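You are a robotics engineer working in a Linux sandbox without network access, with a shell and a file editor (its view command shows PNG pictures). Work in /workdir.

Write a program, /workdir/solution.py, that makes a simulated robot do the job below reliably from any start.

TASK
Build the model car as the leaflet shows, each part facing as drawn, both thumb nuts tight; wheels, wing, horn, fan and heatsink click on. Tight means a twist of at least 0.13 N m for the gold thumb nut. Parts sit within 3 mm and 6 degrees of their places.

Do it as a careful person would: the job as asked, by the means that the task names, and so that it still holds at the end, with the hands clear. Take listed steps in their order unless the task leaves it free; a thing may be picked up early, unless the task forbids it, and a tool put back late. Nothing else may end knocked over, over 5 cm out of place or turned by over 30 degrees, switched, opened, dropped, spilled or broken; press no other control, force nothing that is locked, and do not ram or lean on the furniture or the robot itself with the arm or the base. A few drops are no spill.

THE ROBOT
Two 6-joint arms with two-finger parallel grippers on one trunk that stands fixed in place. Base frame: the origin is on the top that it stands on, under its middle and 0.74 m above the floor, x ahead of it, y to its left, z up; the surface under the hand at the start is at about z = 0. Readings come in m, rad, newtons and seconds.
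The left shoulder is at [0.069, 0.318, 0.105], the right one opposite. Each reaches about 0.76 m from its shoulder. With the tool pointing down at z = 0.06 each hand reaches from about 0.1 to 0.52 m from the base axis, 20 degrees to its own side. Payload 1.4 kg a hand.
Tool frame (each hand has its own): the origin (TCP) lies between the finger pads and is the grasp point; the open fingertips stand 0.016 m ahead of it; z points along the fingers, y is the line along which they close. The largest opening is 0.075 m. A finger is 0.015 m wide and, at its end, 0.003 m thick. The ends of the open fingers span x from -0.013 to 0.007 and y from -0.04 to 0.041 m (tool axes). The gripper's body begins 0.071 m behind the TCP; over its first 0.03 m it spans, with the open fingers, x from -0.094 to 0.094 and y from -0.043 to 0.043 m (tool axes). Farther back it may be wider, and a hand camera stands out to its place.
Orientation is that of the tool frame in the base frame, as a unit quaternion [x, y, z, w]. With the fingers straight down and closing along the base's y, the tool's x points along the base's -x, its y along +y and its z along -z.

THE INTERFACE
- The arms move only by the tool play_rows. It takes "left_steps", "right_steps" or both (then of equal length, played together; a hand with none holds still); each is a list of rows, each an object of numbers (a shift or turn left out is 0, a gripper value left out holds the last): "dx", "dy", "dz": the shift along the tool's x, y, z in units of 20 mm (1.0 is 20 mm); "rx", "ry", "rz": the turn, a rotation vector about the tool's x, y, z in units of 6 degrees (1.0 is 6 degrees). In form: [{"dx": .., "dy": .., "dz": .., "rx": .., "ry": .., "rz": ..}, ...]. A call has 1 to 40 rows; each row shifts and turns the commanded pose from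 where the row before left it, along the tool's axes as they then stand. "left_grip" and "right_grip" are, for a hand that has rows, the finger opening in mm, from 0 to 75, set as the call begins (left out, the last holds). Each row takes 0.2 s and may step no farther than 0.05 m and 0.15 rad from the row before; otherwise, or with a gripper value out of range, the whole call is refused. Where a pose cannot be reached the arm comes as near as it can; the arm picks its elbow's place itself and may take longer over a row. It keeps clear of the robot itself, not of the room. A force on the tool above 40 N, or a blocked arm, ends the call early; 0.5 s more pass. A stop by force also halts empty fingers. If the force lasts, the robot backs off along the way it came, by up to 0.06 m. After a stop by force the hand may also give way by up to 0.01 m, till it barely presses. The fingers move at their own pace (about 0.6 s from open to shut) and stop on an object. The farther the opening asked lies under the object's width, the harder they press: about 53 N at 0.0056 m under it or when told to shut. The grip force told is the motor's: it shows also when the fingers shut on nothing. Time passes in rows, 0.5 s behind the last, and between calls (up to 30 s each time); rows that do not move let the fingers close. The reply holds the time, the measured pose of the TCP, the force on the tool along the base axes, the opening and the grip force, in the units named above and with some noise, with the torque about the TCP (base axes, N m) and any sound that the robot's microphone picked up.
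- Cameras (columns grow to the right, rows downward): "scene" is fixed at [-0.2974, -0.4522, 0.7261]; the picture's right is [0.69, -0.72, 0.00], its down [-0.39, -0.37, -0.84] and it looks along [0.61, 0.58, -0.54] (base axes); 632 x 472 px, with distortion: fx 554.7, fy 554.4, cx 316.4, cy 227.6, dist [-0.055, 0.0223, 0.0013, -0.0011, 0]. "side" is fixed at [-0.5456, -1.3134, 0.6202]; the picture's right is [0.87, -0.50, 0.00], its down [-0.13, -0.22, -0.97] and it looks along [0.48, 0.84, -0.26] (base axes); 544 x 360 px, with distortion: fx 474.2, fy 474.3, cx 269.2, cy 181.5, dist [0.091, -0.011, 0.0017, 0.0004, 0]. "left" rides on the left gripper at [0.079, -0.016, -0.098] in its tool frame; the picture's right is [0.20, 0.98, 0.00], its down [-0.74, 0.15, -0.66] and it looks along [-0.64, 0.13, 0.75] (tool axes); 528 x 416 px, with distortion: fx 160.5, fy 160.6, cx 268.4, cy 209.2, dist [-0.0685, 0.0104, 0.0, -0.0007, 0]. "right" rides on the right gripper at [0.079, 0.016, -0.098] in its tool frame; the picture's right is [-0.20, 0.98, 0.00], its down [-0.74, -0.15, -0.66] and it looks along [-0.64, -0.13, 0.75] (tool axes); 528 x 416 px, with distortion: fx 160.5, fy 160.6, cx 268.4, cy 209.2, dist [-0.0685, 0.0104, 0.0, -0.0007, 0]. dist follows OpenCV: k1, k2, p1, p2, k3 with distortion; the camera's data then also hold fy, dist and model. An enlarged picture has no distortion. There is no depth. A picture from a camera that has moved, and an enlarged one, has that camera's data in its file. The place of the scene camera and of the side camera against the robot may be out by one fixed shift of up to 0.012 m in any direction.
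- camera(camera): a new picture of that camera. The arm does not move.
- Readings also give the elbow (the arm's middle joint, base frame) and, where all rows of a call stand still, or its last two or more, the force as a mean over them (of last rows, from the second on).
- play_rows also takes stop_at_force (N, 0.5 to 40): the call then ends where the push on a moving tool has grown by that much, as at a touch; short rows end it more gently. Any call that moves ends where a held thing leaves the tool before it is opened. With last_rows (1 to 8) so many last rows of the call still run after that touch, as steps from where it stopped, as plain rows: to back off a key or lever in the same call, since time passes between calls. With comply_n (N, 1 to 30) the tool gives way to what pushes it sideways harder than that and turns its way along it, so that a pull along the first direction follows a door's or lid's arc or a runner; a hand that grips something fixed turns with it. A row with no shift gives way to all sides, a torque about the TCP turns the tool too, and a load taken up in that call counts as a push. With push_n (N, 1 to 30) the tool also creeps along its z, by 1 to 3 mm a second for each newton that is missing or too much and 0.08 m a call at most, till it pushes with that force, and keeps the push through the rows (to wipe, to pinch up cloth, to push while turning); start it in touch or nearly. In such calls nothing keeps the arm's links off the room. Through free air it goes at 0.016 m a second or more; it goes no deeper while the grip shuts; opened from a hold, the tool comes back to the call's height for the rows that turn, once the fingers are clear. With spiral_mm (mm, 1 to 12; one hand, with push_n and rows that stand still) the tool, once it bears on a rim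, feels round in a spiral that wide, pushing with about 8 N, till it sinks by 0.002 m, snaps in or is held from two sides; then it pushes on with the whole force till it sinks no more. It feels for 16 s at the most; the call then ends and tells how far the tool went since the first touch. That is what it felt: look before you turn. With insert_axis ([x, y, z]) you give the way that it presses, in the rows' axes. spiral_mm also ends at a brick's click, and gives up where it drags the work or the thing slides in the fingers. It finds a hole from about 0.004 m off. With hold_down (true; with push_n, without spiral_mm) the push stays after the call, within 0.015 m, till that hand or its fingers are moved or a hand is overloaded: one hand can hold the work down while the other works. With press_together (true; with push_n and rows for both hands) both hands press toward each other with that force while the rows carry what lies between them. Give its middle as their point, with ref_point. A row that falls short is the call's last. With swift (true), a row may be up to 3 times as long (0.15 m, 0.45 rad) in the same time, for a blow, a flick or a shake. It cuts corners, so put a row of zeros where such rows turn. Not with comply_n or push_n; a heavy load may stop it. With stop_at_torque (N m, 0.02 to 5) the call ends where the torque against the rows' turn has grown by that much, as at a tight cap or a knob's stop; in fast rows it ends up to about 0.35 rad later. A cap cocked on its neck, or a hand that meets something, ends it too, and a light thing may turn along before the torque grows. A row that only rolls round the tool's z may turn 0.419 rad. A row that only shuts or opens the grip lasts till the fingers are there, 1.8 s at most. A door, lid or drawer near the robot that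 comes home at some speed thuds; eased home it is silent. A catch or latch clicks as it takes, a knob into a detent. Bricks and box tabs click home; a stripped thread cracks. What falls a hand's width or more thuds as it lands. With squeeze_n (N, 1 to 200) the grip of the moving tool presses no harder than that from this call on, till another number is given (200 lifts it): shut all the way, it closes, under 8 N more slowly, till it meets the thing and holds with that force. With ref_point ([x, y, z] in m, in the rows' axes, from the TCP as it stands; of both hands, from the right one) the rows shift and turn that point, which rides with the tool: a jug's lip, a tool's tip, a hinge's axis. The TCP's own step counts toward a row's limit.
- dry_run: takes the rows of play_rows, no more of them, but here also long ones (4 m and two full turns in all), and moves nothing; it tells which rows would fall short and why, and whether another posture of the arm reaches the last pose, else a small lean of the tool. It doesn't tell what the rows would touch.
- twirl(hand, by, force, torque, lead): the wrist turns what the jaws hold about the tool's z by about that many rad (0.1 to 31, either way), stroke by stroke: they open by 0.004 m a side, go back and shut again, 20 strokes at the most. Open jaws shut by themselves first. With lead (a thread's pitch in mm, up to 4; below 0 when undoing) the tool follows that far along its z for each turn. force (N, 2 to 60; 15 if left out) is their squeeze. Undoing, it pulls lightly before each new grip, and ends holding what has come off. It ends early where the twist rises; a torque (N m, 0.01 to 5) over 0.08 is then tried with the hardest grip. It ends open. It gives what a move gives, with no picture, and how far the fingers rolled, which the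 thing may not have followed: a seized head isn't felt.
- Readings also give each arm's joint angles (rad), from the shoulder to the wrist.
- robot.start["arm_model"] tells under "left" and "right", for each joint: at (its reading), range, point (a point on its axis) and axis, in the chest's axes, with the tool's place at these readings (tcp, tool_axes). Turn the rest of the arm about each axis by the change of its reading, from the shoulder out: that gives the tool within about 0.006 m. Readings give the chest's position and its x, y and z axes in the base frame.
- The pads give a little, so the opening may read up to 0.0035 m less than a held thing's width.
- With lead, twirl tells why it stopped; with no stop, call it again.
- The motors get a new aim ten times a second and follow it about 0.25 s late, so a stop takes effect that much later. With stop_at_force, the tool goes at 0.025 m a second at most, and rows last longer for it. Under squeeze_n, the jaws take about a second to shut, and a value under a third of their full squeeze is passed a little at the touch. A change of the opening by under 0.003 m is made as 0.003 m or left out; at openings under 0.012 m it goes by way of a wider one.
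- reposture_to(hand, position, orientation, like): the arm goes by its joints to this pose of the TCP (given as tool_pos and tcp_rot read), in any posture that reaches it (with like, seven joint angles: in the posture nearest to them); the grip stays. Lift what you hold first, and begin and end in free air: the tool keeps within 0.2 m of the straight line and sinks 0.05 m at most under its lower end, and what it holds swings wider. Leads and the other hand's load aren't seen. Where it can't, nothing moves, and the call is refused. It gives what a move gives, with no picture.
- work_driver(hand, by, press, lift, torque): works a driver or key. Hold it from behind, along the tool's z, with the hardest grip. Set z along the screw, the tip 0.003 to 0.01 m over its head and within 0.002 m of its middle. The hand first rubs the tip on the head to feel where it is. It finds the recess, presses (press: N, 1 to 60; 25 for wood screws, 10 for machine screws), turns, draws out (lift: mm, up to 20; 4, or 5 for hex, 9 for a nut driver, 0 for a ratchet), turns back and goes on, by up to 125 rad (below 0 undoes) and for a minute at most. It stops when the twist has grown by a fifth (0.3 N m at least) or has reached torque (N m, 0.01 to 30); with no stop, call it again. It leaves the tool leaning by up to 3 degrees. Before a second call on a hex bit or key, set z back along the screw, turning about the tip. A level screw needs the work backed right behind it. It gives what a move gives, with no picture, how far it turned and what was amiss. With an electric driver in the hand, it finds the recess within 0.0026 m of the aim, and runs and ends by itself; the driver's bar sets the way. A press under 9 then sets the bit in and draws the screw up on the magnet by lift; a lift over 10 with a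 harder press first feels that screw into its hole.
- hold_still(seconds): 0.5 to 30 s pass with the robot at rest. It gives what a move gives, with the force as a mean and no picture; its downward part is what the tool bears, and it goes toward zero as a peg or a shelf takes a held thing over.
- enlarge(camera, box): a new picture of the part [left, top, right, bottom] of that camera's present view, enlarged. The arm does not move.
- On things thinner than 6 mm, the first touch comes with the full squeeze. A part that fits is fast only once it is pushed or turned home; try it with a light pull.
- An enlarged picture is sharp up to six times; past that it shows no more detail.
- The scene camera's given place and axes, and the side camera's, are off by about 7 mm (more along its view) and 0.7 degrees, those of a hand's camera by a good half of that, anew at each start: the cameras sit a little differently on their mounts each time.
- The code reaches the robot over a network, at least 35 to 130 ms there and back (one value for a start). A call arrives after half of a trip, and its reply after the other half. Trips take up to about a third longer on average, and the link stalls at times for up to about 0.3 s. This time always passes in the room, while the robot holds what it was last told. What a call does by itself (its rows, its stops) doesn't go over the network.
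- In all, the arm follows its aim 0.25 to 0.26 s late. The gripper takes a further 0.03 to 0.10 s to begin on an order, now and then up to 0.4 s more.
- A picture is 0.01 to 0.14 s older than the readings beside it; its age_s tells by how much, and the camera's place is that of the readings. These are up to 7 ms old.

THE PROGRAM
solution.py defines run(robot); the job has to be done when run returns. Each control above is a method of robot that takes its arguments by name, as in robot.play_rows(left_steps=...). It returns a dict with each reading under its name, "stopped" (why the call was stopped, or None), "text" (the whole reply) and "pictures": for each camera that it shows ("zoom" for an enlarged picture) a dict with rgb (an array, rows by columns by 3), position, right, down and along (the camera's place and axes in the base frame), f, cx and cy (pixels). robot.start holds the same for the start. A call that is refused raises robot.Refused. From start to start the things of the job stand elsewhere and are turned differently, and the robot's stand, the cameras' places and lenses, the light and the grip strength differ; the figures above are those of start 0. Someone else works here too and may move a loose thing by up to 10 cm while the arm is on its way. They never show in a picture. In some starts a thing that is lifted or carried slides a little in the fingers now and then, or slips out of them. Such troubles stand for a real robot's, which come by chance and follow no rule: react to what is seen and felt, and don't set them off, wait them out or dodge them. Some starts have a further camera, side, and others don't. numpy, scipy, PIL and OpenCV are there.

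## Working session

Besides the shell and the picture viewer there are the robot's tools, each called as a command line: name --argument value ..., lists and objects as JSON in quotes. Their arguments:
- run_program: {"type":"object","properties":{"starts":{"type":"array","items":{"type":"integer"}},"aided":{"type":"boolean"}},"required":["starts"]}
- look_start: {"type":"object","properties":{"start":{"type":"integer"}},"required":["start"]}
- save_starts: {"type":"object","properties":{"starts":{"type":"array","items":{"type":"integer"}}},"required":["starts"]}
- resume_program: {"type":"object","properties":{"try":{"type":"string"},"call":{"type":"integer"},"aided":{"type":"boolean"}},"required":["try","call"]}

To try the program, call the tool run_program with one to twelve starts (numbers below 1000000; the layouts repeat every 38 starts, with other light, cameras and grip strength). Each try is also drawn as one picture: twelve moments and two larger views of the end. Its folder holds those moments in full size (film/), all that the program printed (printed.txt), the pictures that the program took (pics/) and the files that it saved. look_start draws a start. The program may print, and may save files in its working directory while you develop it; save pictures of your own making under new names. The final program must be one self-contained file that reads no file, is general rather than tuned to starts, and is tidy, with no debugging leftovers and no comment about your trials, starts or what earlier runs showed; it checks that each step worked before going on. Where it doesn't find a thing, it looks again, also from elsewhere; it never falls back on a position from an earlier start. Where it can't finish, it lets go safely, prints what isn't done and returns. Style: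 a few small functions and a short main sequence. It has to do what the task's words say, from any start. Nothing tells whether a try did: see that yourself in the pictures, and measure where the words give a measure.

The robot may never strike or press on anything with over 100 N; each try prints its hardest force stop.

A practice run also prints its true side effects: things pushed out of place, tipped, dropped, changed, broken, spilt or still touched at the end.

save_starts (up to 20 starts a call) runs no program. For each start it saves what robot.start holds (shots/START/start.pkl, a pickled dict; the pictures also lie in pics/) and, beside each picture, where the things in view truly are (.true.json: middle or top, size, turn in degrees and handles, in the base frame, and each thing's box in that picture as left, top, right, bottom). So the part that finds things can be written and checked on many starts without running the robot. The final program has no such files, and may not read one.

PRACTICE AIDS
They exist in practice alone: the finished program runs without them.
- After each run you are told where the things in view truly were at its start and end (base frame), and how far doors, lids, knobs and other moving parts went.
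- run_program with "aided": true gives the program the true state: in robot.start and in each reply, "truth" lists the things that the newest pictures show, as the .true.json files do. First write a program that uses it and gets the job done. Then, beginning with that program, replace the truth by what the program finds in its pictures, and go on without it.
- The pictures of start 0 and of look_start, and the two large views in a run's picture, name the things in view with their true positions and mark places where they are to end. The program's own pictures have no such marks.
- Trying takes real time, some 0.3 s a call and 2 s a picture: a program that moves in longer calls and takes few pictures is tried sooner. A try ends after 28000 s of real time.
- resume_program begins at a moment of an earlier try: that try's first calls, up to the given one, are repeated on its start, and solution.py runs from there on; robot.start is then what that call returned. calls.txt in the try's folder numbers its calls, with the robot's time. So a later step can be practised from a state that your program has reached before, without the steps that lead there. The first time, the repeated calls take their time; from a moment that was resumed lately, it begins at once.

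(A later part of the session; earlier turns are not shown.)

```bash
cd /workdir/dev/src; cat 40_vision.py 45_dev.py 50_arm.py
```

```text
# ---------------------------------------------------------------- pictures

GAMMA = 1.6


def logarithm(tones):
    return np.log(tones ** (1 / GAMMA) + 15)


class Picture:
    """One picture with its lens and the camera's pose in the world."""

    def __init__(self, data, pose):
        self.pose, self.lens = pose, np.array(data.get("dist", np.zeros(5)), float)
        self.focal = np.array([data["f"], data.get("fy", data["f"])])
        self.centre = np.array([data["cx"], data["cy"]]) - 0.5
        self.rgb, self.size, self.blurred = data["rgb"], np.array(data["rgb"].shape[1::-1]), (None, None)

    def pixels(self, points):
        local = (points - self.pose[:3, 3]) @ self.pose[:3, :3]
        flat = local[..., :2] / np.maximum(local[..., 2:], 1)
        if self.lens.any():
            (k1, k2, p1, p2, _), r2 = self.lens, (flat ** 2).sum(-1, keepdims=True)
            flat = flat * (1 + k1 * r2 + k2 * r2 ** 2 + 2 * (flat @ [p2, p1])[..., None]) + r2 * [p2, p1]
        return np.clip(flat * self.focal + self.centre, -1e4, 1e4)

    def rays(self, pixels):
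        matrix = np.r_[np.c_[np.diag(self.focal), self.centre], [[0, 0, 1]]]
        flat = cv2.undistortPointsIter(np.reshape(pixels, (-1, 1, 2)).astype(float), matrix, self.lens, None, None,
                                       (cv2.TERM_CRITERIA_COUNT, 20, 0))[:, 0]
        return np.c_[flat, np.ones(len(flat))] @ self.pose[:3, :3].T

    def on_level(self, pixels, height):
        rays = self.rays(pixels)
        return self.pose[:3, 3] + rays * (height - self.pose[2, 3]) / np.minimum(rays[:, 2:], -1e-3)

    def inside(self, pixels, border=2):
        return ((pixels > border) & (pixels < self.size - 1 - border)).all(-1)

    def tones(self, blur=0.6):
        if self.blurred[0] != blur:
            self.blurred = blur, cv2.GaussianBlur(self.rgb.astype(np.float32) ** GAMMA, (0, 0), blur)
        return self.blurred[1]


def sample(image, pixels):
    pixels = pixels.astype(np.float32)
    return cv2.remap(image, pixels[..., 0], pixels[..., 1], cv2.INTER_LINEAR, borderMode=cv2.BORDER_REPLICATE)


def edge_points(body, eye, spacing):
    """Points and tangents, in the body's frame, along the edges that face the eye; and how far a fillet sets each back."""
    ends, insets = [], []
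    for solid in body.solids:
        facing = (solid.normals @ eye > solid.levels)[solid.sides]
        brink = facing[:, 0] != facing[:, 1]
        shown = np.where(solid.smooth, brink, facing.any(1))
        ends.append(solid.ends[shown])
        insets.append(np.zeros((shown.sum(), 3)))
        if solid.fillet:
            corner = solid.normals[solid.sides[shown]].sum(1)
            aside = np.cross(*(ends[-1] - eye).swapaxes(0, 1))
            out = np.where(brink[shown, None], aside * (aside * corner).sum(1, keepdims=True), corner)
            insets[-1] = solid.fillet * (unit(out) - 2 * corner / (corner ** 2).sum(1, keepdims=True))
    ends, insets = np.concatenate(ends), np.concatenate(insets)
    spans = ends[:, 1] - ends[:, 0]
    marks = np.r_[0, np.cumsum(norm(spans, axis=1) / norm(ends.mean(1) - eye, axis=1))]
    places = np.arange(spacing / 2, marks[-1], spacing)
    k = np.searchsorted(marks, places) - 1
    return ends[k, 0] + spans[k] * ((places - marks[k]) / np.diff(marks)[k])[:, None], unit(spans[k]), insets[k]


class Outline:
    """The edges that a thing at some pose should show in a picture, and the change of colour across each."""

    def __init__(self, picture, body, pose, others=(), spacing=4.0):
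        eye = picture.pose[:3, 3]
        local, tangents, insets = edge_points(body, carry(inv(pose), [eye])[0], spacing / picture.focal[0])
        keep = picture.inside(picture.pixels(carry(pose, local)), 4)
        local, tangents, insets = local[keep], tangents[keep] @ pose[:3, :3].T, insets[keep]
        rays = carry(pose, local) - eye
        aside = unit(np.cross(rays, tangents)) * norm(rays, axis=1)[:, None] / picture.focal[0]
        scene = [(body, pose), *others]
        reach, paints, normals = (np.split(part, 3) for part in cast(scene, eye, np.r_[rays, rays + aside, rays - aside]))
        change = contrast(paints[1], paints[2])
        alike = ((normals[1] * normals[2]).sum(1) > 0.8) & (paints[1] == paints[2])
        keep = (reach[0] > 1 - 0.4 / norm(rays, axis=1)) & ~alike
        keep &= (np.minimum(reach[1], reach[2]) > 1 - 12 / norm(rays, axis=1)) & (paints[1] != "skip") & (paints[2] != "skip")
        self.picture, self.local, self.change = picture, (local + insets)[keep], change[keep]
        points, plain = carry(pose, self.local), ~self.change.any(1)
        self.pixels, self.counts = picture.pixels(points), np.where(plain, min(1, 0.6 * (~plain).sum() / (plain.sum() + 1) + 0.1), 1)
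        along = unit(picture.pixels(points + 0.1 * tangents[keep]) - self.pixels)[:, ::-1] * (1, -1)
        self.normals = along * np.sign(((picture.pixels(points + aside[keep]) - self.pixels) * along).sum(1))[:, None]

    def offsets(self, pose):
        """How far each edge lies from its first place, across itself, with the thing at that pose."""
        return ((self.picture.pixels(carry(pose, self.local)) - self.pixels) * self.normals).sum(-1)

    def peaks(self, pitch, half=9):
        """Where across each edge, in steps of so many pixels, the picture has one like it, and how clearly."""
        places = np.arange(-half - 1, half + 2) * pitch
        lines = self.pixels[:, None] + self.normals[:, None] * places[:, None]
        tones, side = self.picture.tones(0.6 * pitch), self.normals[:, None, ::-1] * (pitch, -pitch)
        tones = sum(sample(tones, lines + k * side) for k in (-1, 0, 1)) / 3
        slope = logarithm(tones[:, 2:]) - logarithm(tones[:, :-2])
        strength, steep = self.strength(slope) * self.picture.inside(lines[:, 1:-1], 1), norm(tones[:, 2:] - tones[:, :-2], axis=2)
        before, here, after = steep[:, :-2], steep[:, 1:-1], steep[:, 2:]
        top = (here > before) & (here >= after)
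        nudge = np.where(top, (after - before) / (2 * (2 * here - before - after) + 1e-9), 0)
        return places[2:-2] + nudge * pitch, top * clearness(strength[:, 1:-1])

    def strength(self, slope):
        expected = np.maximum(np.einsum("nsc,nc->ns", slope, self.change), 0)
        return np.where(self.change.any(1)[:, None], expected, 0.6 * norm(slope, axis=2))


def clearness(strength):
    return strength ** 2 / (strength ** 2 + 0.15 ** 2)


def contrast(paints, other_paints):
    """The direction in which the colour changes between paints; zero where it can't be told."""
    names, index = np.unique(np.r_[paints, other_paints], return_inverse=True)
    first, second = np.split(np.log(np.array([PAINTS[name] for name in names], float).reshape(-1, 3) + 15)[index], 2)
    light = (first - second).mean(1, keepdims=True)
    change = np.nan_to_num(first - second - np.clip(light, -0.5, 0.5))
    return unit(change) * (norm(change, axis=1, keepdims=True) > 0.2)


def fit(picture, body, pose, prior, others=(), pitches=(2, 1), spacing=4.0):
    """Moves a thing till its edges match the picture. Gives its pose, what the picture tells about each
    small motion in its own frame, and the share of edges that were found."""
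    guess, trust, told, share = pose, inv(prior), np.zeros((6, 6)), 0.0
    probes = np.diag([0.1] * 3 + [0.001] * 3)
    for pitch in pitches:
        outline = Outline(picture, body, pose, others, spacing * max(1, pitch / 2))
        if len(outline.local) < 12:
            return guess, np.zeros((6, 6)), 0.0
        places, weights = outline.peaks(pitch)
        slopes = (outline.offsets(pose @ motion(probes)) / probes.diagonal()[:, None]).T
        noise = max(1, outline.counts.sum() / 25) * (0.5 * pitch) ** 2
        for width in pitch * np.array([4, 3, 3, 2, 2, 1.5, 1.5, 1, 1, 0.8, 0.8]):
            misses = places - outline.offsets(pose)[:, None]
            votes = weights * np.exp(-0.5 * (misses / width) ** 2)
            votes *= outline.counts[:, None] / (votes.sum(1, keepdims=True) + 0.15)
            told = slopes.T @ (slopes * votes.sum(1, keepdims=True)) / noise
            pull = slopes.T @ (votes * misses).sum(1) / noise - trust @ step_of(inv(guess) @ pose)
            pose = pose @ motion(np.linalg.solve(told + trust, pull))
        share = np.average((weights * (np.abs(misses) < 1.2 * pitch)).max(1), weights=outline.counts)
    return pose, told, share


def search(picture, body, poses, radius, others=()):
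    """Slides a thing level, by up to that radius, from each of these poses to where its edges match best."""
    eye, middle = picture.pose[:3, 3], body.middle
    scale = picture.focal[0] / ((carry(poses[0], [middle])[0] - eye) @ picture.pose[:3, 2])
    pitch = max(1.0, scale * max(radius / 12, np.median(body.high - body.low) / 25))
    tones = cv2.resize(logarithm(picture.tones(0.7 * pitch)), None, fx=1 / pitch, fy=1 / pitch, interpolation=cv2.INTER_AREA)
    slopes = np.pad(np.gradient(2 * tones, axis=(1, 0)), ((0, 0), (16, 16), (16, 16), (0, 0)))
    half = min(14, int(radius * scale / pitch) + 1)
    steps = np.array(list(itertools.product(range(-half, half + 1), repeat=2)))
    found = []
    for pose in poses:
        outline = Outline(picture, body, pose, others, 2.5 * pitch)
        if len(outline.local) >= 12:
            u, v = ((outline.pixels[:, None] + 0.5) // pitch + steps + 16).astype(int).transpose(2, 0, 1)
            slope = slopes[0, v, u] * outline.normals[:, :1, None] + slopes[1, v, u] * outline.normals[:, 1:, None]
            scores = np.average(clearness(outline.strength(slope)), 0, outline.counts)
            point = carry(pose, [middle])
            there = picture.on_level(picture.pixels(point) + pitch * steps[scores.argmax()], point[0, 2])
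            found.append((scores.max(), shift(*(there - point)[0]) @ pose))
    return sorted(found, key=lambda entry: -entry[0])


import time, os, pickle  #DEV
np.set_printoptions(precision=2, suppress=True, linewidth=220)  #DEV
DEG, DEVS = np.array([1, 1, 1, 57.296, 57.296, 57.296]), dict(n=0, t=0, calls=0, file=None, save=True)  #DEV
def log(*a):  #DEV
    if DEVS["file"] is None: DEVS["file"] = open("log.txt", "w") if "runs" in os.getcwd() else __import__("sys").stdout  #DEV
    print(f"[{DEVS['calls']} t{DEVS['t']:.0f} c{time.process_time():.0f}]", *[round(float(x), 2) if isinstance(x, (float, np.floating)) else x for x in a], file=DEVS["file"], flush=True)  #DEV
def show(tag, picture, body=None, pose=None, others=(), more=()):  #DEV
    if not DEVS["save"]: return  #DEV
    im = (255 * (picture.rgb[..., ::-1] / 255.) ** .75).astype(np.uint8).copy()  #DEV
    for (b, p, ot), col in zip(([(body, pose, others)] if body else []) + list(more), [(0, 255, 0), (255, 0, 255), (0, 255, 255)] * 9):  #DEV
        o = Outline(picture, b, p, ot, 4)  #DEV
        for u in o.pixels: im[int(round(u[1])), int(round(u[0]))] = col  #DEV
    DEVS["n"] += 1; name = f"v{DEVS['n']:03d}_{tag}".replace(" ", "_"); cv2.putText(im, name, (3, 12), 0, .42, (0, 255, 255), 1); cv2.imwrite(name + ".jpg", im, [1, 92])  #DEV
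    pickle.dump(dict(png=cv2.imencode(".png", picture.rgb)[1], pose=picture.pose, lens=picture.lens, focal=picture.focal, centre=picture.centre, at=pose, extra=[(k if k else b, q) for b, q in others for k in [{id(TABLE): 'TABLE', id(CHASSIS): 'CHASSIS', id(RACKS): 'RACKS', id(ROOM): 'ROOM'}.get(id(b), getattr(b, 'name', None))]]), open(name + ".pkl", "wb"))  #DEV
def note_reply(arm, options, before=None, chunk=None):  #DEV
    if DEVS['save'] and before is not None: pickle.dump(dict(call=DEVS['calls'], arm=arm.name, before=before, cmd=solve(chunk), q=arm.q, options=options, load=arm.load and arm.load.name, force=arm.reply[arm.name + '_contact_force'], stopped=arm.reply['stopped']), open('trace.pkl', 'ab'))  #DEV
    r = arm.reply; DEVS["t"] = r["time_s"]  #DEV
    odd = [l for l in r["text"].split("\n") if l and not l.startswith(("left_", "right_", "time_s", "chest", "left joints", "right joints"))]  #DEV
    if odd or r["stopped"]: log("  NOTE", arm.name, r["stopped"], odd, "F", r[arm.name + "_contact_force"])  #DEV
def note_settle(arm, goal):  #DEV
    if DEVS.get("settle"): log("    settle", (arm.tool - goal)[:3, 3], gap(arm.tool, goal)[1])  #DEV
def checkpoint(cell, tag):  #DEV
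    if DEVS["save"]: pickle.dump(cell, open(f"ck{DEVS['calls']:04d}_{tag}.pkl".replace(" ", "_"), "wb"))  #DEV
# ---------------------------------------------------------------- the arms

FINGER = [(16, -1, 7, -0.2, 2.9), (-7.2, -24.5, 6, 0.3, 7.1), (-55.6, -69, 7.8, 3.9, 25.3)]  # z, x from, x to, y from, y to
PALM = box(-44, 0, 104, 118, -86, -56, "skip") + rod(-44, 0, 32, -185, -86, "skip")
WRIST_BALLS = np.array([(-65, 0, 0, 46), (0, 0, -20, 42), (-40, 0, -60, 46), (0, 0, -74, 48)])
FORE_BALLS = np.array([(0, 0, 0, 55), (-35, 0, 45, 55), (-25, 0, 100, 48), (-15, 0, 150, 45), (-8, 0, 200, 45)])
UPPER_BALLS = np.array([(0, 0, 150, 45), (0, 0, 210, 48)])
HOME = np.array([0, -0.6, 1.3, 1.15, 0, 0])
FLAWS = np.r_[25, 20, 10, rad([0.6, 1, 1.5]), 1.5, 1, 2.5, rad([0.5] * 3), rad([0.7, 0.7, 4, 0.8, 2.5]), rad([0.3, 0.2, 0.3, 0.3])]
BASE, HAND, OFFSETS, SAGGING = slice(0, 6), slice(6, 12), slice(12, 17), slice(17, 21)
SAG, PLAY, JITTER = rad([0.45, 0.05, 0.3, -0.4]), rad(0.12), spread(0.3, 0.3, 0.3, 0.08, 0.08, 0.08)


def fingers(opening, paint="skip"):
    rings = [np.array([(x0, y0, z), (x1, y0, z), (x1, y1, z), (x0, y1, z)]) + (0, opening / 2, 0) for z, x0, x1, y0, y1 in FINGER]
    return [Solid(a * (1, side, 1), b * (1, side, 1), paint) for a, b in zip(rings, rings[1:]) for side in (1, -1)]


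def hand_balls():
    """Balls that fill the hand: x, y, z, radius, and how each follows the opening."""
    balls = []
    for z in 14.4, 10, 4, -3, -12, -23, -36, -50:
        x0, x1, y0, y1 = (np.interp(-z, -np.array(FINGER)[:, 0], np.array(FINGER)[:, k]) for k in range(1, 5))
        radius = (y1 - y0) / 2
        for x in np.linspace(x0 + radius, x1 - radius, 2 + int((x1 - x0) / (3 * radius + 3))):
            balls += [(x, side * (y0 + radius), z, radius + 0.03 * (14 - z), side / 2) for side in (1, -1)]
    balls += [(x, y, -74, 18, 0) for x in (-83, -57, -32, -7) for y in (-32, 0, 32)]
    balls += [(-44, 0, z, 35, 0) for z in (-105, -140)] + [(83, 0, -103, 22, 0), (50, 0, -118, 19, 0), (15, 0, -118, 19, 0)]
    return np.array(balls)


def camera_pose(data):
    pose = shift(*1000 * np.asarray(data["position"]))
    pose[:3, :3] = Rotation.from_matrix(np.c_[data["right"], data["down"], data["along"]]).as_matrix()
    return pose


class Arm:
    """One arm. Its readings are off, so it keeps a model of its flaws that it learns from pictures of the chassis."""

    def __init__(self, robot, name):
        self.robot, self.name, self.sign = robot, name, np.array([-1, 1, 1, 1, -1, -1] if name == "left" else [1] * 6)
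        axes = 1000 * (np.array(robot.start["arm_model"][name]["point"]) + robot.start["chest position"])
        self.foot = self.base = shift(*axes[0, :2], axes[1, 2])
        self.trim = HERE
        self.q, self.slack, self.load, self.grasp = np.zeros(6), 0.0, None, None
        self.take(robot.start)
        self.command, self.opening = self.reading, self.width
        self.mount = inv(self.foot @ self.reading) @ camera_pose(robot.start["pictures"][name])
        self.lens = {key: value for key, value in robot.start["pictures"][name].items()}
        self.flaws, self.doubt, self.sightings, self.white = np.zeros(len(FLAWS)), np.diag(FLAWS ** 2), [], None
        self.balls = hand_balls()
        self.balls[-3:, 1] = self.mount[1, 3] * np.array([1, 0.6, 0.3])

    def take(self, reply):
        """Takes over the readings of a reply."""
        angles = (np.array(reply[self.name + "_joint angles"])[[0, 1, 3, 4, 5, 6]] - [0, 0, 0, 0, np.pi / 2, 0]) * self.sign
        self.reading = links(angles)[3]
        self.reading[:3, 3] = 1000 * np.array(reply[self.name + "_tool_pos"]) - self.foot[:3, 3]
        q = solve(self.reading)
        q = q if np.abs(q - angles).max() < 0.004 else angles
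        self.slack, self.q = np.clip(self.slack - (q[0] - self.q[0]), -PLAY, PLAY), q
        self.reply, self.width = reply, 1000 * reply[self.name + "_width"]

    # ---- where things truly are

    @staticmethod
    def errors(q, flaws):
        """True joint angles less their readings: fixed offsets, and the sag under the arm's weight."""
        upper, fore, wrist, tool = links(q)
        elbow, heel, hand = (norm(frame[..., :2, 3], axis=-1) for frame in (fore, wrist @ shift(z=-WRIST), tool @ shift(-44, 0, -90)))
        loads = np.stack([(hand + 0.8 * heel + 0.8 * elbow) / 1000, (hand + 0.8 * heel - 1.8 * elbow) / 500, (hand - heel) / 150,
                          np.sin(q[..., 4])], -1)
        return np.r_[0, flaws[OFFSETS]] + loads * (SAG + flaws[SAGGING]) @ np.eye(4, 6, 1)

    def frames(self, q, flaws=None):
        """The links and the tool in the world, at these readings."""
        flaws = self.flaws if flaws is None else flaws
        *frames, tool = (self.trim @ self.base @ motion(flaws[BASE]) @ frame for frame in links(q + self.errors(q, flaws)))
        return *frames, tool @ motion(flaws[HAND])

    def joints(self, tool):
        """The readings at which the tool is truly at these poses; NaN where it can't get."""
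        true = solve(inv(self.trim @ self.base @ motion(self.flaws[BASE])) @ tool @ inv(motion(self.flaws[HAND])))
        q = true - self.errors(true - np.r_[0, self.flaws[OFFSETS]], self.flaws)
        return np.where(((q > LOWEST + 0.01) & (q < HIGHEST - 0.01)).all(-1, keepdims=True), q, np.nan)

    @property
    def posture(self):
        return self.q + [self.slack, 0, 0, 0, 0, 0]

    @property
    def tool(self):
        return self.frames(self.posture)[3]

    def sensitivity(self, q):
        """How each flaw moves the camera, in the world's axes."""
        back = inv(self.frames(q)[3])
        return np.stack([step_of(self.frames(q, self.flaws + 1e-4 * probe)[3] @ back) / 1e-4 for probe in np.eye(len(FLAWS))], -1)

    def camera_doubt(self):
        slopes, to_world = self.sensitivity(self.posture), adjoint(self.tool @ self.mount)
        return slopes @ self.doubt @ slopes.T + to_world @ JITTER @ to_world.T

    def learn(self, camera, told):
        """Adds where a picture shows the camera to be, and fits the flaws to all such pictures."""
        self.trim, to_world = HERE, adjoint(camera)
        self.sightings.append((self.posture, camera, inv(inv(told + 1e-9 * np.eye(6)) + to_world @ JITTER @ to_world.T)))
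        postures, cameras, trusts = (np.array(column) for column in zip(*self.sightings))
        slopes = self.sensitivity(postures)
        for round_ in range(4):
            misses = step_of(cameras @ inv(self.frames(postures)[3] @ self.mount))
            weights = trusts / (1 + np.einsum("ni,nij,nj->n", misses, trusts, misses) / 12 * (round_ > 0))[:, None, None]
            weighted = slopes.swapaxes(1, 2) @ weights
            self.doubt = inv((weighted @ slopes).sum(0) + np.diag(FLAWS ** -2))
            self.flaws = self.flaws + self.doubt @ (np.einsum("nij,nj->i", weighted, misses) - self.flaws / FLAWS ** 2)
        self.trim = camera @ inv(self.tool @ self.mount)

    def room(self, q, scene, opening, load=np.zeros((0, 3))):
        """How far each ball of the hand, of its load (points in the tool's frame) and of the arm stays from a scene."""
        upper, fore, wrist, tool = self.frames(q)
        hand = self.balls[:, :3] + np.multiply.outer(opening, np.outer(self.balls[:, 4], (0, 1, 0)))
        groups = [(tool, hand, self.balls[:, 3]), (tool, load, np.full(load.shape[-2], 0.5))]
        groups += [(frame, balls[:, :3], balls[:, 3]) for frame, balls in ((wrist, WRIST_BALLS), (fore, FORE_BALLS), (upper, UPPER_BALLS))]
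        centres = np.concatenate([carry(frame, points) for frame, points, _ in groups], -2)
        radii, held = np.concatenate([radii for _, _, radii in groups]), len(self.balls) + load.shape[-2]
        room = clearance(scene, centres, radii)
        local = carry(inv(upper), centres[..., :held, :])
        local[..., 2] -= np.clip(local[..., 2], 0, UPPER)
        room[..., :held] = np.minimum(room[..., :held], norm(local, axis=-1) - radii[:held] - 34)
        return room

    def cargo(self):
        return carry(inv(self.grasp), self.load.skin) if self.load else np.zeros((0, 3))

    def bulk(self):
        """The arm in its resting posture, for the other one to keep away from."""
        upper, fore, wrist, tool = self.frames(HOME)
        return [(Body(box(0, 0, 100, 100, -40, UPPER + 50, "skip")), upper), (Body(box(-20, 0, 130, 100, -50, FORE + 45, "skip")), fore),
                (Body(box(-30, 0, 160, 90, -120, 45, "skip")), wrist), (Body(box(0, 0, 200, 130, -135, 18, "skip")), tool)]

    def hand(self):
        """What the hand hides from its own camera."""
        return Body(fingers(self.width) + PALM), self.tool

    # ---- moving

    def play(self, postures, grip=None, **options):
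        """Plays rows through these readings. Tells whether they all ran."""
        poses = links(np.array(postures))[3] if len(postures) else self.command[None]
        if grip is not None:
            self.opening = options[self.name + "_grip"] = float(np.clip(grip, 0, 75))
        for chunk in np.array_split(poses, 1 + (len(poses) - 1) // 40):
            steps = step_of(inv(np.r_[[self.command], chunk[:-1]]) @ chunk) / np.repeat([20, rad(6)], 3)
            rows = [dict(zip(("dx", "dy", "dz", "rx", "ry", "rz"), map(float, step))) for step in steps]
            before = self.q  #DEV
            self.take(self.robot.play_rows(**{self.name + "_steps": rows}, **options))
            self.command = chunk[-1]
            note_reply(self, options, before, chunk)  #DEV
            if self.reply["stopped"] or "out of reach" in self.reply["text"]:
                self.command = self.reading
                return False
        return True

    def swing(self, corners, grip=None):
        """Moves by the joints through these postures."""
        postures, last, self.trim = [], solve(self.command), HERE
        for corner in corners:
            samples = links(np.linspace(last, corner, 11))[3]
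            far, turned = gap(samples[:-1], samples[1:])
            count = 1 + int(10 * max(far.max() / 32, turned.max() / 7.5))
            postures += [*np.linspace(last, corner, count + 1)[1:], corner]
            last = corner
        if not self.play(postures[:-1], grip):
            raise Trouble(f"the {self.name} arm was stopped on its way")
        self.restate(self.command)

    def restate(self, command):
        """Gives a pose close by outright: rows only add to the last command, and a push or a stop shifts that."""
        pose = self.foot @ command
        try:
            self.take(self.robot.reposture_to(hand=self.name, position=list(pose[:3, 3] / 1000), like=self.reply[self.name + "_joint angles"],
                                              orientation=list(Rotation.from_matrix(pose[:3, :3]).as_quat())))
            self.command = command
        except self.robot.Refused as refusal:
            log("  REFUSED", refusal)  #DEV
            self.command = self.reading

    def line(self, goal, pace):
        """Postures along a straight line to a pose of the tool."""
        start = self.tool
        far, turned = gap(start, goal)
        postures = self.joints(start @ motion(np.linspace(0, step_of(inv(start) @ goal), 2 + int(max(far / pace, turned / 4)))[1:]))
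        if np.isnan(postures).any():
            raise Trouble(f"the {self.name} arm can't reach that far")
        return postures

    def slide(self, goal, pace=10.0, **options):
        return self.play(self.line(goal, pace), **options)

    def settle(self, goal, within=0.5, tries=8, free=(0, 0, 1)):
        """Nudges the command till the joints' friction has let the tool come to a pose; along one way it may be further off."""
        for _ in range(tries):
            miss = (self.tool - goal)[:3, 3]
            note_settle(self, goal)  #DEV
            if norm(miss - 0.6 * (miss @ free) * np.array(free)) < within and gap(self.tool, goal)[1] < 0.6 + within:
                return
            target = self.line(goal, 100)[-1]
            if not self.play([target + 0.7 * (solve(self.command) - target) + 0.7 * np.clip(target - self.posture, -0.02, 0.02)]):
                return

    def grip(self, opening, **options):
        self.play([], opening, **options)

    # ---- seeing

    def picture(self, point=None, radius=None):
        """A picture from the hand; with a point, an enlarged one of the ball round it."""
        camera = self.tool @ self.mount
        if point is None:
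            return Picture(self.robot.camera(camera=self.name)["pictures"][self.name], camera)
        wide = Picture(self.lens, camera)
        corners = wide.pixels(point + radius * unit(np.array(list(itertools.product((-1, 0, 1), repeat=3)))))
        zoom = np.clip((wide.size / np.ptp(corners, axis=0)).min(), 1.1, 5)
        corner = np.clip((corners.min(0) + corners.max(0) - wide.size / zoom) / 2, 0, wide.size - wide.size / zoom)
        frame = [int(value) for value in np.r_[corner, corner + wide.size / zoom]]
        return Picture(self.robot.enlarge(camera=self.name, box=frame)["pictures"]["zoom"], camera)

    def find_fingers(self):
        """Corrects the camera's place on the hand by where it sees the open fingers."""
        picture, body = self.picture(carry(self.tool, [(0, 0, -4)])[0], 42), Body(fingers(self.width, "black"))
        backdrop = (Body(box(0, 0, 2000, 2000, 200, 210, "table")), self.tool)
        guesses = [fit(picture, body, self.tool @ shift(*offset), spread(5, 5, 5, 0.03, 0.03, 0.03), [backdrop], (4, 2))[0]
                   for offset in np.r_[5 * np.eye(3), -5 * np.eye(3)]]
        pose, _, share = max((fit(picture, body, guess, spread(2, 2, 2, 0.2, 0.2, 0.2), [backdrop], (1, 1)) for guess in guesses),
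                             key=lambda result: result[2])
        log("fingers", self.name, share, step_of(inv(self.tool) @ pose) * DEG); show("fingers", picture, body, pose, [backdrop])  #DEV
        if share > 0.4:
            self.mount = inv(pose) @ picture.pose
        return share > 0.4
```

```bash
cd /workdir/dev/src; cat 60_cell.py 70_survey.py
```

```text
# ---------------------------------------------------------------- the bench as the robot knows it

TRUNK = Body(rod(0, 0, 62, 0, 65, "skip") + rod(0, 0, 40, 65, 700, "skip"))
FOOT = Body(box(-35, 0, 84, 212, 0, 10, "skip") + box(-20, 0, 115, 84, 0, 100, "skip"))
WORKING = np.array([0, 0.45, 1.3, 1.4, 0, 0])
LIFTS = [(-8, 0, 4), (0, -10, 4), (-16, 0, 8), (-20, 12, 4), (-12, -12, 12), (-30, 10, 10), (-40, 25, 0), (-35, 0, 20)]


class Cell:
    def __init__(self, robot):
        self.robot, self.arms, self.parts = robot, [Arm(robot, "left"), Arm(robot, "right")], kit()
        self.random, self.mounts, self.busy = np.random.default_rng(0), HERE, None

    def robot_body(self):
        return [(TRUNK, self.mounts)] + [(FOOT, arm.base @ shift(*arm.flaws[:2], -arm.foot[2, 3])) for arm in self.arms]

    def scene(self, arm, *without):
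        """Everything that an arm could run into or that could be in its view, but these parts."""
        other = self.arms[arm is self.arms[0]]
        parts = [(part.body, part.pose) for part in self.parts if part.pose is not None and part not in without and part is not arm.load]
        return [(TABLE, HERE), (CHASSIS, HERE), (RACKS, HERE), (ROOM, HERE), *self.robot_body(), *other.bulk(), *parts]

    def view(self, arm, *without):
        """The scene, with the arm's own hand and load."""
        load = [(arm.load.body, arm.tool @ inv(arm.grasp))] if arm.load and arm.load not in without else []
        return self.scene(arm, *without) + [arm.hand()] + load

    def route(self, arm, goal, opening, extra=(), margin=14.0):
        """Postures by which an arm gets to a goal without touching anything."""
        scene, load = self.scene(arm) + list(extra), arm.cargo()
        ends = np.array([arm.q, goal])
        spare, places = arm.room(ends, scene, opening, load), arm.frames(ends)[3]

        def free(start, end):
            postures = np.linspace(start, end, 3 + int(np.abs(end - start) @ (550, 550, 400, 250, 200, 130) / 20))
            far, turned = gap(places[:, None], arm.frames(postures)[3])
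            allowed = np.minimum(spare, spare.min(1, keepdims=True) + 4)[:, None] - 1 + 0.2 * (far + turned)[..., None]
            return (arm.room(postures, scene, opening, load) > np.minimum(allowed.min(0), margin)).all()

        if free(*ends):
            return [goal]
        trees = [[arm.q]], [[goal]]
        for attempt, side in itertools.product(range(150), (0, 1)):
            if attempt < len(LIFTS):
                path, step = trees[side][0], np.r_[0, rad(LIFTS[attempt]), 0, 0]
            else:
                path = trees[side][self.random.integers(len(trees[side]))]
                step = (HOME - path[-1]) * self.random.uniform(0, 0.5, 6) + self.random.normal(0, 0.15, 6)
            path = path + [np.clip(path[-1] + step, LOWEST + 0.03, HIGHEST - 0.03)]
            if free(*path[-2:]):
                trees[side].append(path)
                for other in sorted(trees[1 - side], key=lambda other: norm(other[-1] - path[-1]))[:4]:
                    if free(path[-1], other[-1]):
                        return (other + path[::-1] if side else path + other[::-1])[1:]
        raise Trouble(f"no free way for the {arm.name} arm")

    def travel(self, arm, goal, opening=None, extra=()):
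        """Takes an arm to a posture, after the other has gone home."""
        other = self.arms[arm is self.arms[0]]
        if np.abs(other.q - HOME).max() > 0.1:
            other.swing(self.route(other, HOME, other.opening))
        self.busy, width = arm, arm.width if opening is None else max(arm.width, opening)
        arm.swing(self.route(arm, goal, width, extra), opening)

    def roomy(self, arm, tool, way, opening):
        """The first pose along a way at which the hand and its load are well clear of everything, or else the best."""
        tools = shift(*np.outer(way, range(0, 60, 6))) @ tool
        postures = arm.joints(tools)
        count = np.argmax(np.r_[np.isnan(postures[:, 0]), True])
        if not count:
            raise Trouble(f"the {arm.name} arm can't reach that far")
        return tools[np.argmax(np.minimum(arm.room(postures[:count], self.scene(arm), opening, arm.cargo()).min(1), 13) - np.arange(count) / 9)]

    def approach(self, arm, tool, way, opening=None):
        """Takes the hand to a pose, at last straight against a way."""
        start = self.roomy(arm, tool, way, arm.width if opening is None else opening)
        self.travel(arm, arm.joints(start), opening)
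        if gap(start, tool)[0] > 1:
            arm.slide(tool)

    def withdraw(self, arm, way):
        goal = self.roomy(arm, arm.tool, way, arm.width)
        if gap(arm.tool, goal)[0] > 1:
            arm.slide(goal)

    def sight(self, arm, picture, roughly=False):
        """Sets a picture's pose right by the chassis in it, and lets the arm learn from that."""
        others, guesses = [entry for entry in self.view(arm) if entry[0] is not CHASSIS], [HERE]
        if roughly:
            eye = picture.pose
            tipped = [eye @ turn("x", angle) @ inv(eye) for angle in rad([0, 3.5, -3.5])[:1 if arm.sightings else 3]]
            guesses += [pose for _, pose in search(picture, CHASSIS, tipped, 20 if arm.sightings else 45, others[:1])]
        doubt = arm.camera_doubt() * 2
        pose, told, share = max((fit(picture, CHASSIS, guess, doubt, others, (3, 2, 1) if roughly else (2, 1)) for guess in guesses),
                                key=lambda result: result[2])
        log("  sight", arm.name, share, "tcp off", step_of(inv(arm.tool) @ inv(pose) @ arm.tool) * DEG)  #DEV
        if roughly or share < 0.45: show("sight", picture, CHASSIS, pose, others)  #DEV
        if share > 0.45:
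            picture.pose = inv(pose) @ picture.pose
            arm.learn(picture.pose, told)
        return share > 0.45

    def viewpoints(self, arm, targets, reach, floor, count=25):
        """Free postures, with all of the arm above some floor, from which the hand's camera is aimed at one of these
        points; and which of the points it then sees."""
        draw, n = self.random.uniform, 1500
        aims = targets[self.random.integers(len(targets), size=n)]
        heading = np.arctan2(*(aims - arm.base[:3, 3]).T[1::-1])
        tools = turn("z", heading) @ turn("y", rad(draw(115, 195, n))) @ turn("x", rad(draw(-40, 40, n))) @ turn("z", rad(draw(-100, 100, n)))
        cameras = tools @ arm.mount
        rays = unit(np.c_[draw(-0.3, 0.3, n), draw(-0.8, -0.4, n), np.ones(n)]) * draw(*reach, (n, 1))
        tools[:, :3, 3] = aims - cameras[:, :3, 3] - np.einsum("nij,nj->ni", cameras[:, :3, :3], rays)
        postures = arm.joints(tools)
        postures = postures[~np.isnan(postures[:, 0])][:10 * count]
        scene = self.scene(arm)
        postures = postures[arm.room(postures, scene + [layer(floor)], 75).min(1, initial=20) >= 19][:count]
        hand, found = Body(fingers(75) + PALM), []
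        for q in postures:
            tool = arm.frames(q)[3]
            found.append((q, visible(Picture(arm.lens, tool @ arm.mount), targets, scene + [(hand, tool)], 1.3 * reach[1])))
        return found


def layer(height):
    """The space up to some height, to keep out of while it is not known what lies on the bench."""
    return Body(box(0, 0, 2000, 3000, 0, height, "skip")), HERE


def visible(picture, points, scene, reach):
    rays = points - picture.pose[:3, 3]
    seen = picture.inside(picture.pixels(points), 18) & (norm(rays, axis=1) < reach) & (unit(rays) @ picture.pose[:3, 2] > 0.45)
    seen[seen] = cast(scene, picture.pose[:3, 3], rays[seen])[0] > 0.99
    return seen


def chassis_in(data):
    """Where a picture shows the chassis in the base frame, and how clearly."""
    picture, table = Picture(data, camera_pose(data)), [(TABLE, shift(400))]
    guesses = [shift(x, y) for x in (280, 400) for y in range(-240, 601, 120)]
    found = [entry for guess in guesses for entry in search(picture, CHASSIS, [guess], 70, table)]
    fits = [fit(picture, CHASSIS, pose, spread(12, 12, 6, 0.6, 0.6, 2), table, (3, 2, 1)) for _, pose in sorted(found, key=lambda entry: -entry[0])[:3]]
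    return max(((share, pose) for pose, _, share in fits), key=lambda entry: entry[0], default=(0, HERE))


def get_bearings(cell):
    """Folds the arms, finds the chassis, and lets each arm learn its flaws by looking at it from many postures."""
    share, pose = chassis_in(cell.robot.start["pictures"]["scene"])
    for arm in cell.arms:
        arm.swing([arm.q + rad([0, -12, -2, 0, 0, 0]), np.r_[arm.q[0], HOME[1:]], HOME], 75)
    for camera in cell.robot.start["pictures"]:
        if share < 0.33:
            share, pose = chassis_in(cell.robot.camera(camera=camera)["pictures"][camera])
    log("chassis", share, step_of(pose) * DEG)  #DEV
    if share < 0.33:
        raise Trouble("the chassis is nowhere to be seen")
    cell.mounts = inv(shift(*pose[:2, 3]) @ turn("z", step_of(pose)[5]))
    for arm in cell.arms:
        arm.base = cell.mounts @ arm.foot
    marks = np.array([(x, y, DECK + 9.0) for x in (-45, 0, 45) for y in range(-180, 181, 45)])
    for arm in cell.arms:
        arm.base, steady = cell.mounts @ arm.foot, False
        for _ in range(12):
            floor = 85 if arm.sightings else 125
            views = cell.viewpoints(arm, marks, (190 if arm.sightings else 260, max(330, norm(arm.base[:2, 3]) - 300)), floor)
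            if not views or len(arm.sightings) >= 7:
                break
            q = max(views, key=lambda view: view[1].sum() * min([2.5] + [norm((view[0] - old[0]) * (2, 1, 1, 1, 2, 1)) for old in arm.sightings]))[0]
            cell.travel(arm, q, extra=[layer(floor - 20)])
            steady = steady or arm.find_fingers()
            cell.sight(arm, arm.picture(np.array([0, 0, DECK]), 140), roughly=len(arm.sightings) < 4)
        cell.mounts = shift(*(arm.frames(WORKING)[3] - arm.base @ links(WORKING)[3])[:2, 3]) @ cell.mounts
        log("mounts", step_of(inv(cell.mounts)) * DEG)  #DEV
        log("flaws", arm.name, arm.flaws * np.r_[DEG, DEG, [57.3] * 9])  #DEV


# ---------------------------------------------------------------- finding the parts

HUES = dict(red=(338, 368), orange=(8, 30), yellow=(30, 58), lime=(56, 90), green=(90, 175), blue=(190, 245), purple=(252, 320))
TINTS = dict(black="dark", foam="dark", gold="yellow", **{name: name for name in HUES})


def tints(rgb):
    """Which of these colours, given as shares of the bench's own, have each tint."""
    hue, saturation, value = np.moveaxis(cv2.cvtColor(rgb.astype(np.float32).reshape(1, -1, 3), cv2.COLOR_RGB2HSV)[0], -1, 0)
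    strong = (saturation > 0.38) & (value > 0.12)
    masks = {name: strong & ((hue - low) % 360 < high - low) for name, (low, high) in HUES.items()}
    masks["dark"] = (value < 0.5) & (saturation < 0.45)
    return {name: mask.reshape(rgb.shape[:-1]) for name, mask in masks.items()}


def bare_bench(picture, scene):
    """Where a picture should show nothing but the bench. Notes the colour that the bench has there."""
    grid = np.mgrid[1:picture.size[1]:4, 1:picture.size[0]:4][::-1].transpose(1, 2, 0)
    bare = (cast(scene, picture.pose[:3, 3], picture.rays(grid))[1] == "table").reshape(grid.shape[:2])
    bare = cv2.erode(cv2.resize(bare.astype(np.uint8), tuple(picture.size), interpolation=cv2.INTER_NEAREST), np.ones((5, 5))) > 0
    colours = picture.rgb[bare] if bare.sum() > 500 else picture.rgb.reshape(-1, 3)
    picture.white = np.median(colours[colours.sum(1) >= np.median(colours.sum(1))], 0)
    return bare


def suspects(picture, scene):
    """Blots of colour on the bench that nothing known accounts for: their tint and their place in the picture."""
    bare, found = bare_bench(picture, scene), []
    for tint, mask in tints(picture.rgb / picture.white).items():
        mask = cv2.morphologyEx((mask & bare).astype(np.uint8), cv2.MORPH_CLOSE, np.ones((3, 3)))
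        _, _, stats, middles = cv2.connectedComponentsWithStats(mask)
        for area, pixel in zip(stats[1:, cv2.CC_STAT_AREA], middles[1:]):
            far = norm(picture.on_level(pixel, 8) - picture.pose[:3, 3])
            if far < 520 and picture.inside(pixel, 10) and area > 5 and area * (far / picture.focal[0]) ** 2 > (150 if tint == "dark" else 25):
                found.append((tint, pixel))
    return sorted(found, key=lambda suspect: suspect[0] == "dark")


def likeness(picture, part, pose, others):
    """How well a picture has a part's colours where they should be; less if little of the part is in view."""
    corners = picture.pixels(carry(pose, part.body.corners))
    grid = np.stack(np.meshgrid(*np.linspace(corners.min(0), corners.max(0), 36).T), -1).reshape(-1, 2)
    eye, rays = picture.pose[:3, 3], picture.rays(grid)
    reach, paints, _ = cast([(part.body, pose)], eye, rays)
    shown = picture.inside(grid) & (reach < cast(others, eye, rays)[0])
    if shown.sum() < 20:
        return 0.0
    masks = tints(sample(picture.rgb, grid[shown][None])[0] / picture.white)
    proper = [masks[TINTS[paint]][k] for k, paint in enumerate(paints[shown]) if paint in TINTS]
    return np.mean(proper or 0) * min(1, masks[part.tints[-1]].mean() / 0.02) * min(1, 1.5 * shown.sum() / np.isfinite(reach).sum())


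def recognise(picture, part, point, radius, others, bonus=0.0):
    """The likeliest pose of a part that lies near a point of the bench, and how well it matches."""
    yaws = np.arange(0, 359 / len(part.folds), 360 / (24 if part.body.radius < 45 else 48))
    poses = shift(*point[:2]) @ turn("z", rad(yaws)) @ shift(*-part.body.middle[:2])
    best = 0.0, None
    for _, guess in search(picture, part.body, poses, radius, others)[:4]:
        pose, _, share = fit(picture, part.body, guess, spread(4, 4, 1.2, 0.3, 0.3, 8), others, (3, 2, 1), 6)
        best = max(best, (share * likeness(picture, part, pose, others), pose), key=lambda entry: entry[0])
    return best[0] + bonus, best[1]


def examine(cell, arm):
    """Looks closely at whatever the hand's camera shows that could be a missing part."""
    wide = arm.picture()
    show("wide", wide)  #DEV
    for tint, pixel in suspects(wide, cell.view(arm)):
        parts = {part.name: part for part in cell.parts if part.pose is None and tint in part.tints}.values()
        others, point = cell.view(arm), wide.on_level(pixel, 8)[0]
        if not parts or cast(others, wide.pose[:3, 3], wide.rays(pixel))[1][0] != "table":
            continue
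        picture = arm.picture(point, 20 + 1.2 * max(part.body.radius for part in parts))
        bare_bench(picture, others)
        results = [(*recognise(picture, part, wide.on_level(pixel, part.body.middle[2])[0], 14 + 0.4 * part.body.radius, others), part)
                   for part in parts]
        match, pose, part = max(results, key=lambda result: result[0])
        log("  suspect", tint, point, [(r[2].name, round(float(r[0]), 2)) for r in results], step_of(pose) * DEG if match else ""); show(f"{tint}_{part.name}_{match:.2f}", picture, part.body if match else None, pose, others)  #DEV
        if match > 0.33:
            part.pose = pose
    return wide


def survey(cell, wanted, near=None):
    """Looks over the bench, first near a point if one is given, till the wanted parts are found."""
    points = np.array([(x, y, 8.0) for x in range(-380, 341, 20) for y in range(-520, 501, 20)])
    points = points[clearance([(CHASSIS, HERE), (RACKS, HERE), (ROOM, HERE), *cell.robot_body()], points, 0) > 2]
    worth = np.where(outside(points, CHASSIS.low, CHASSIS.high) < 30, 3.0, 1.0)
    if near is not None:
        worth *= 1 + 30 * np.exp(-norm(points - near, axis=1) / 80)
    for _ in range(45):
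        if all(part.pose is not None for part in wanted):
            return
        targets = cell.random.choice(len(points), 400, p=worth / worth.sum())
        views = [(seen.sum() * (1 if arm is cell.busy else 0.7), arm, q) for arm in cell.arms
                 for q, seen in cell.viewpoints(arm, points[targets], (120, 300), 42, 20)]
        _, arm, q = max(views, key=lambda view: view[0])
        try:
            cell.travel(arm, q, 75, [layer(42)])
        except Trouble:
            continue
        seen = visible(examine(cell, arm), points, cell.view(arm), 390)
        log("view", arm.name, seen.sum(), worth[seen].sum() / worth.sum(), (worth > 0.9).sum(), [part.name for part in wanted if part.pose is None])  #DEV
        worth[seen] *= 0.03
```

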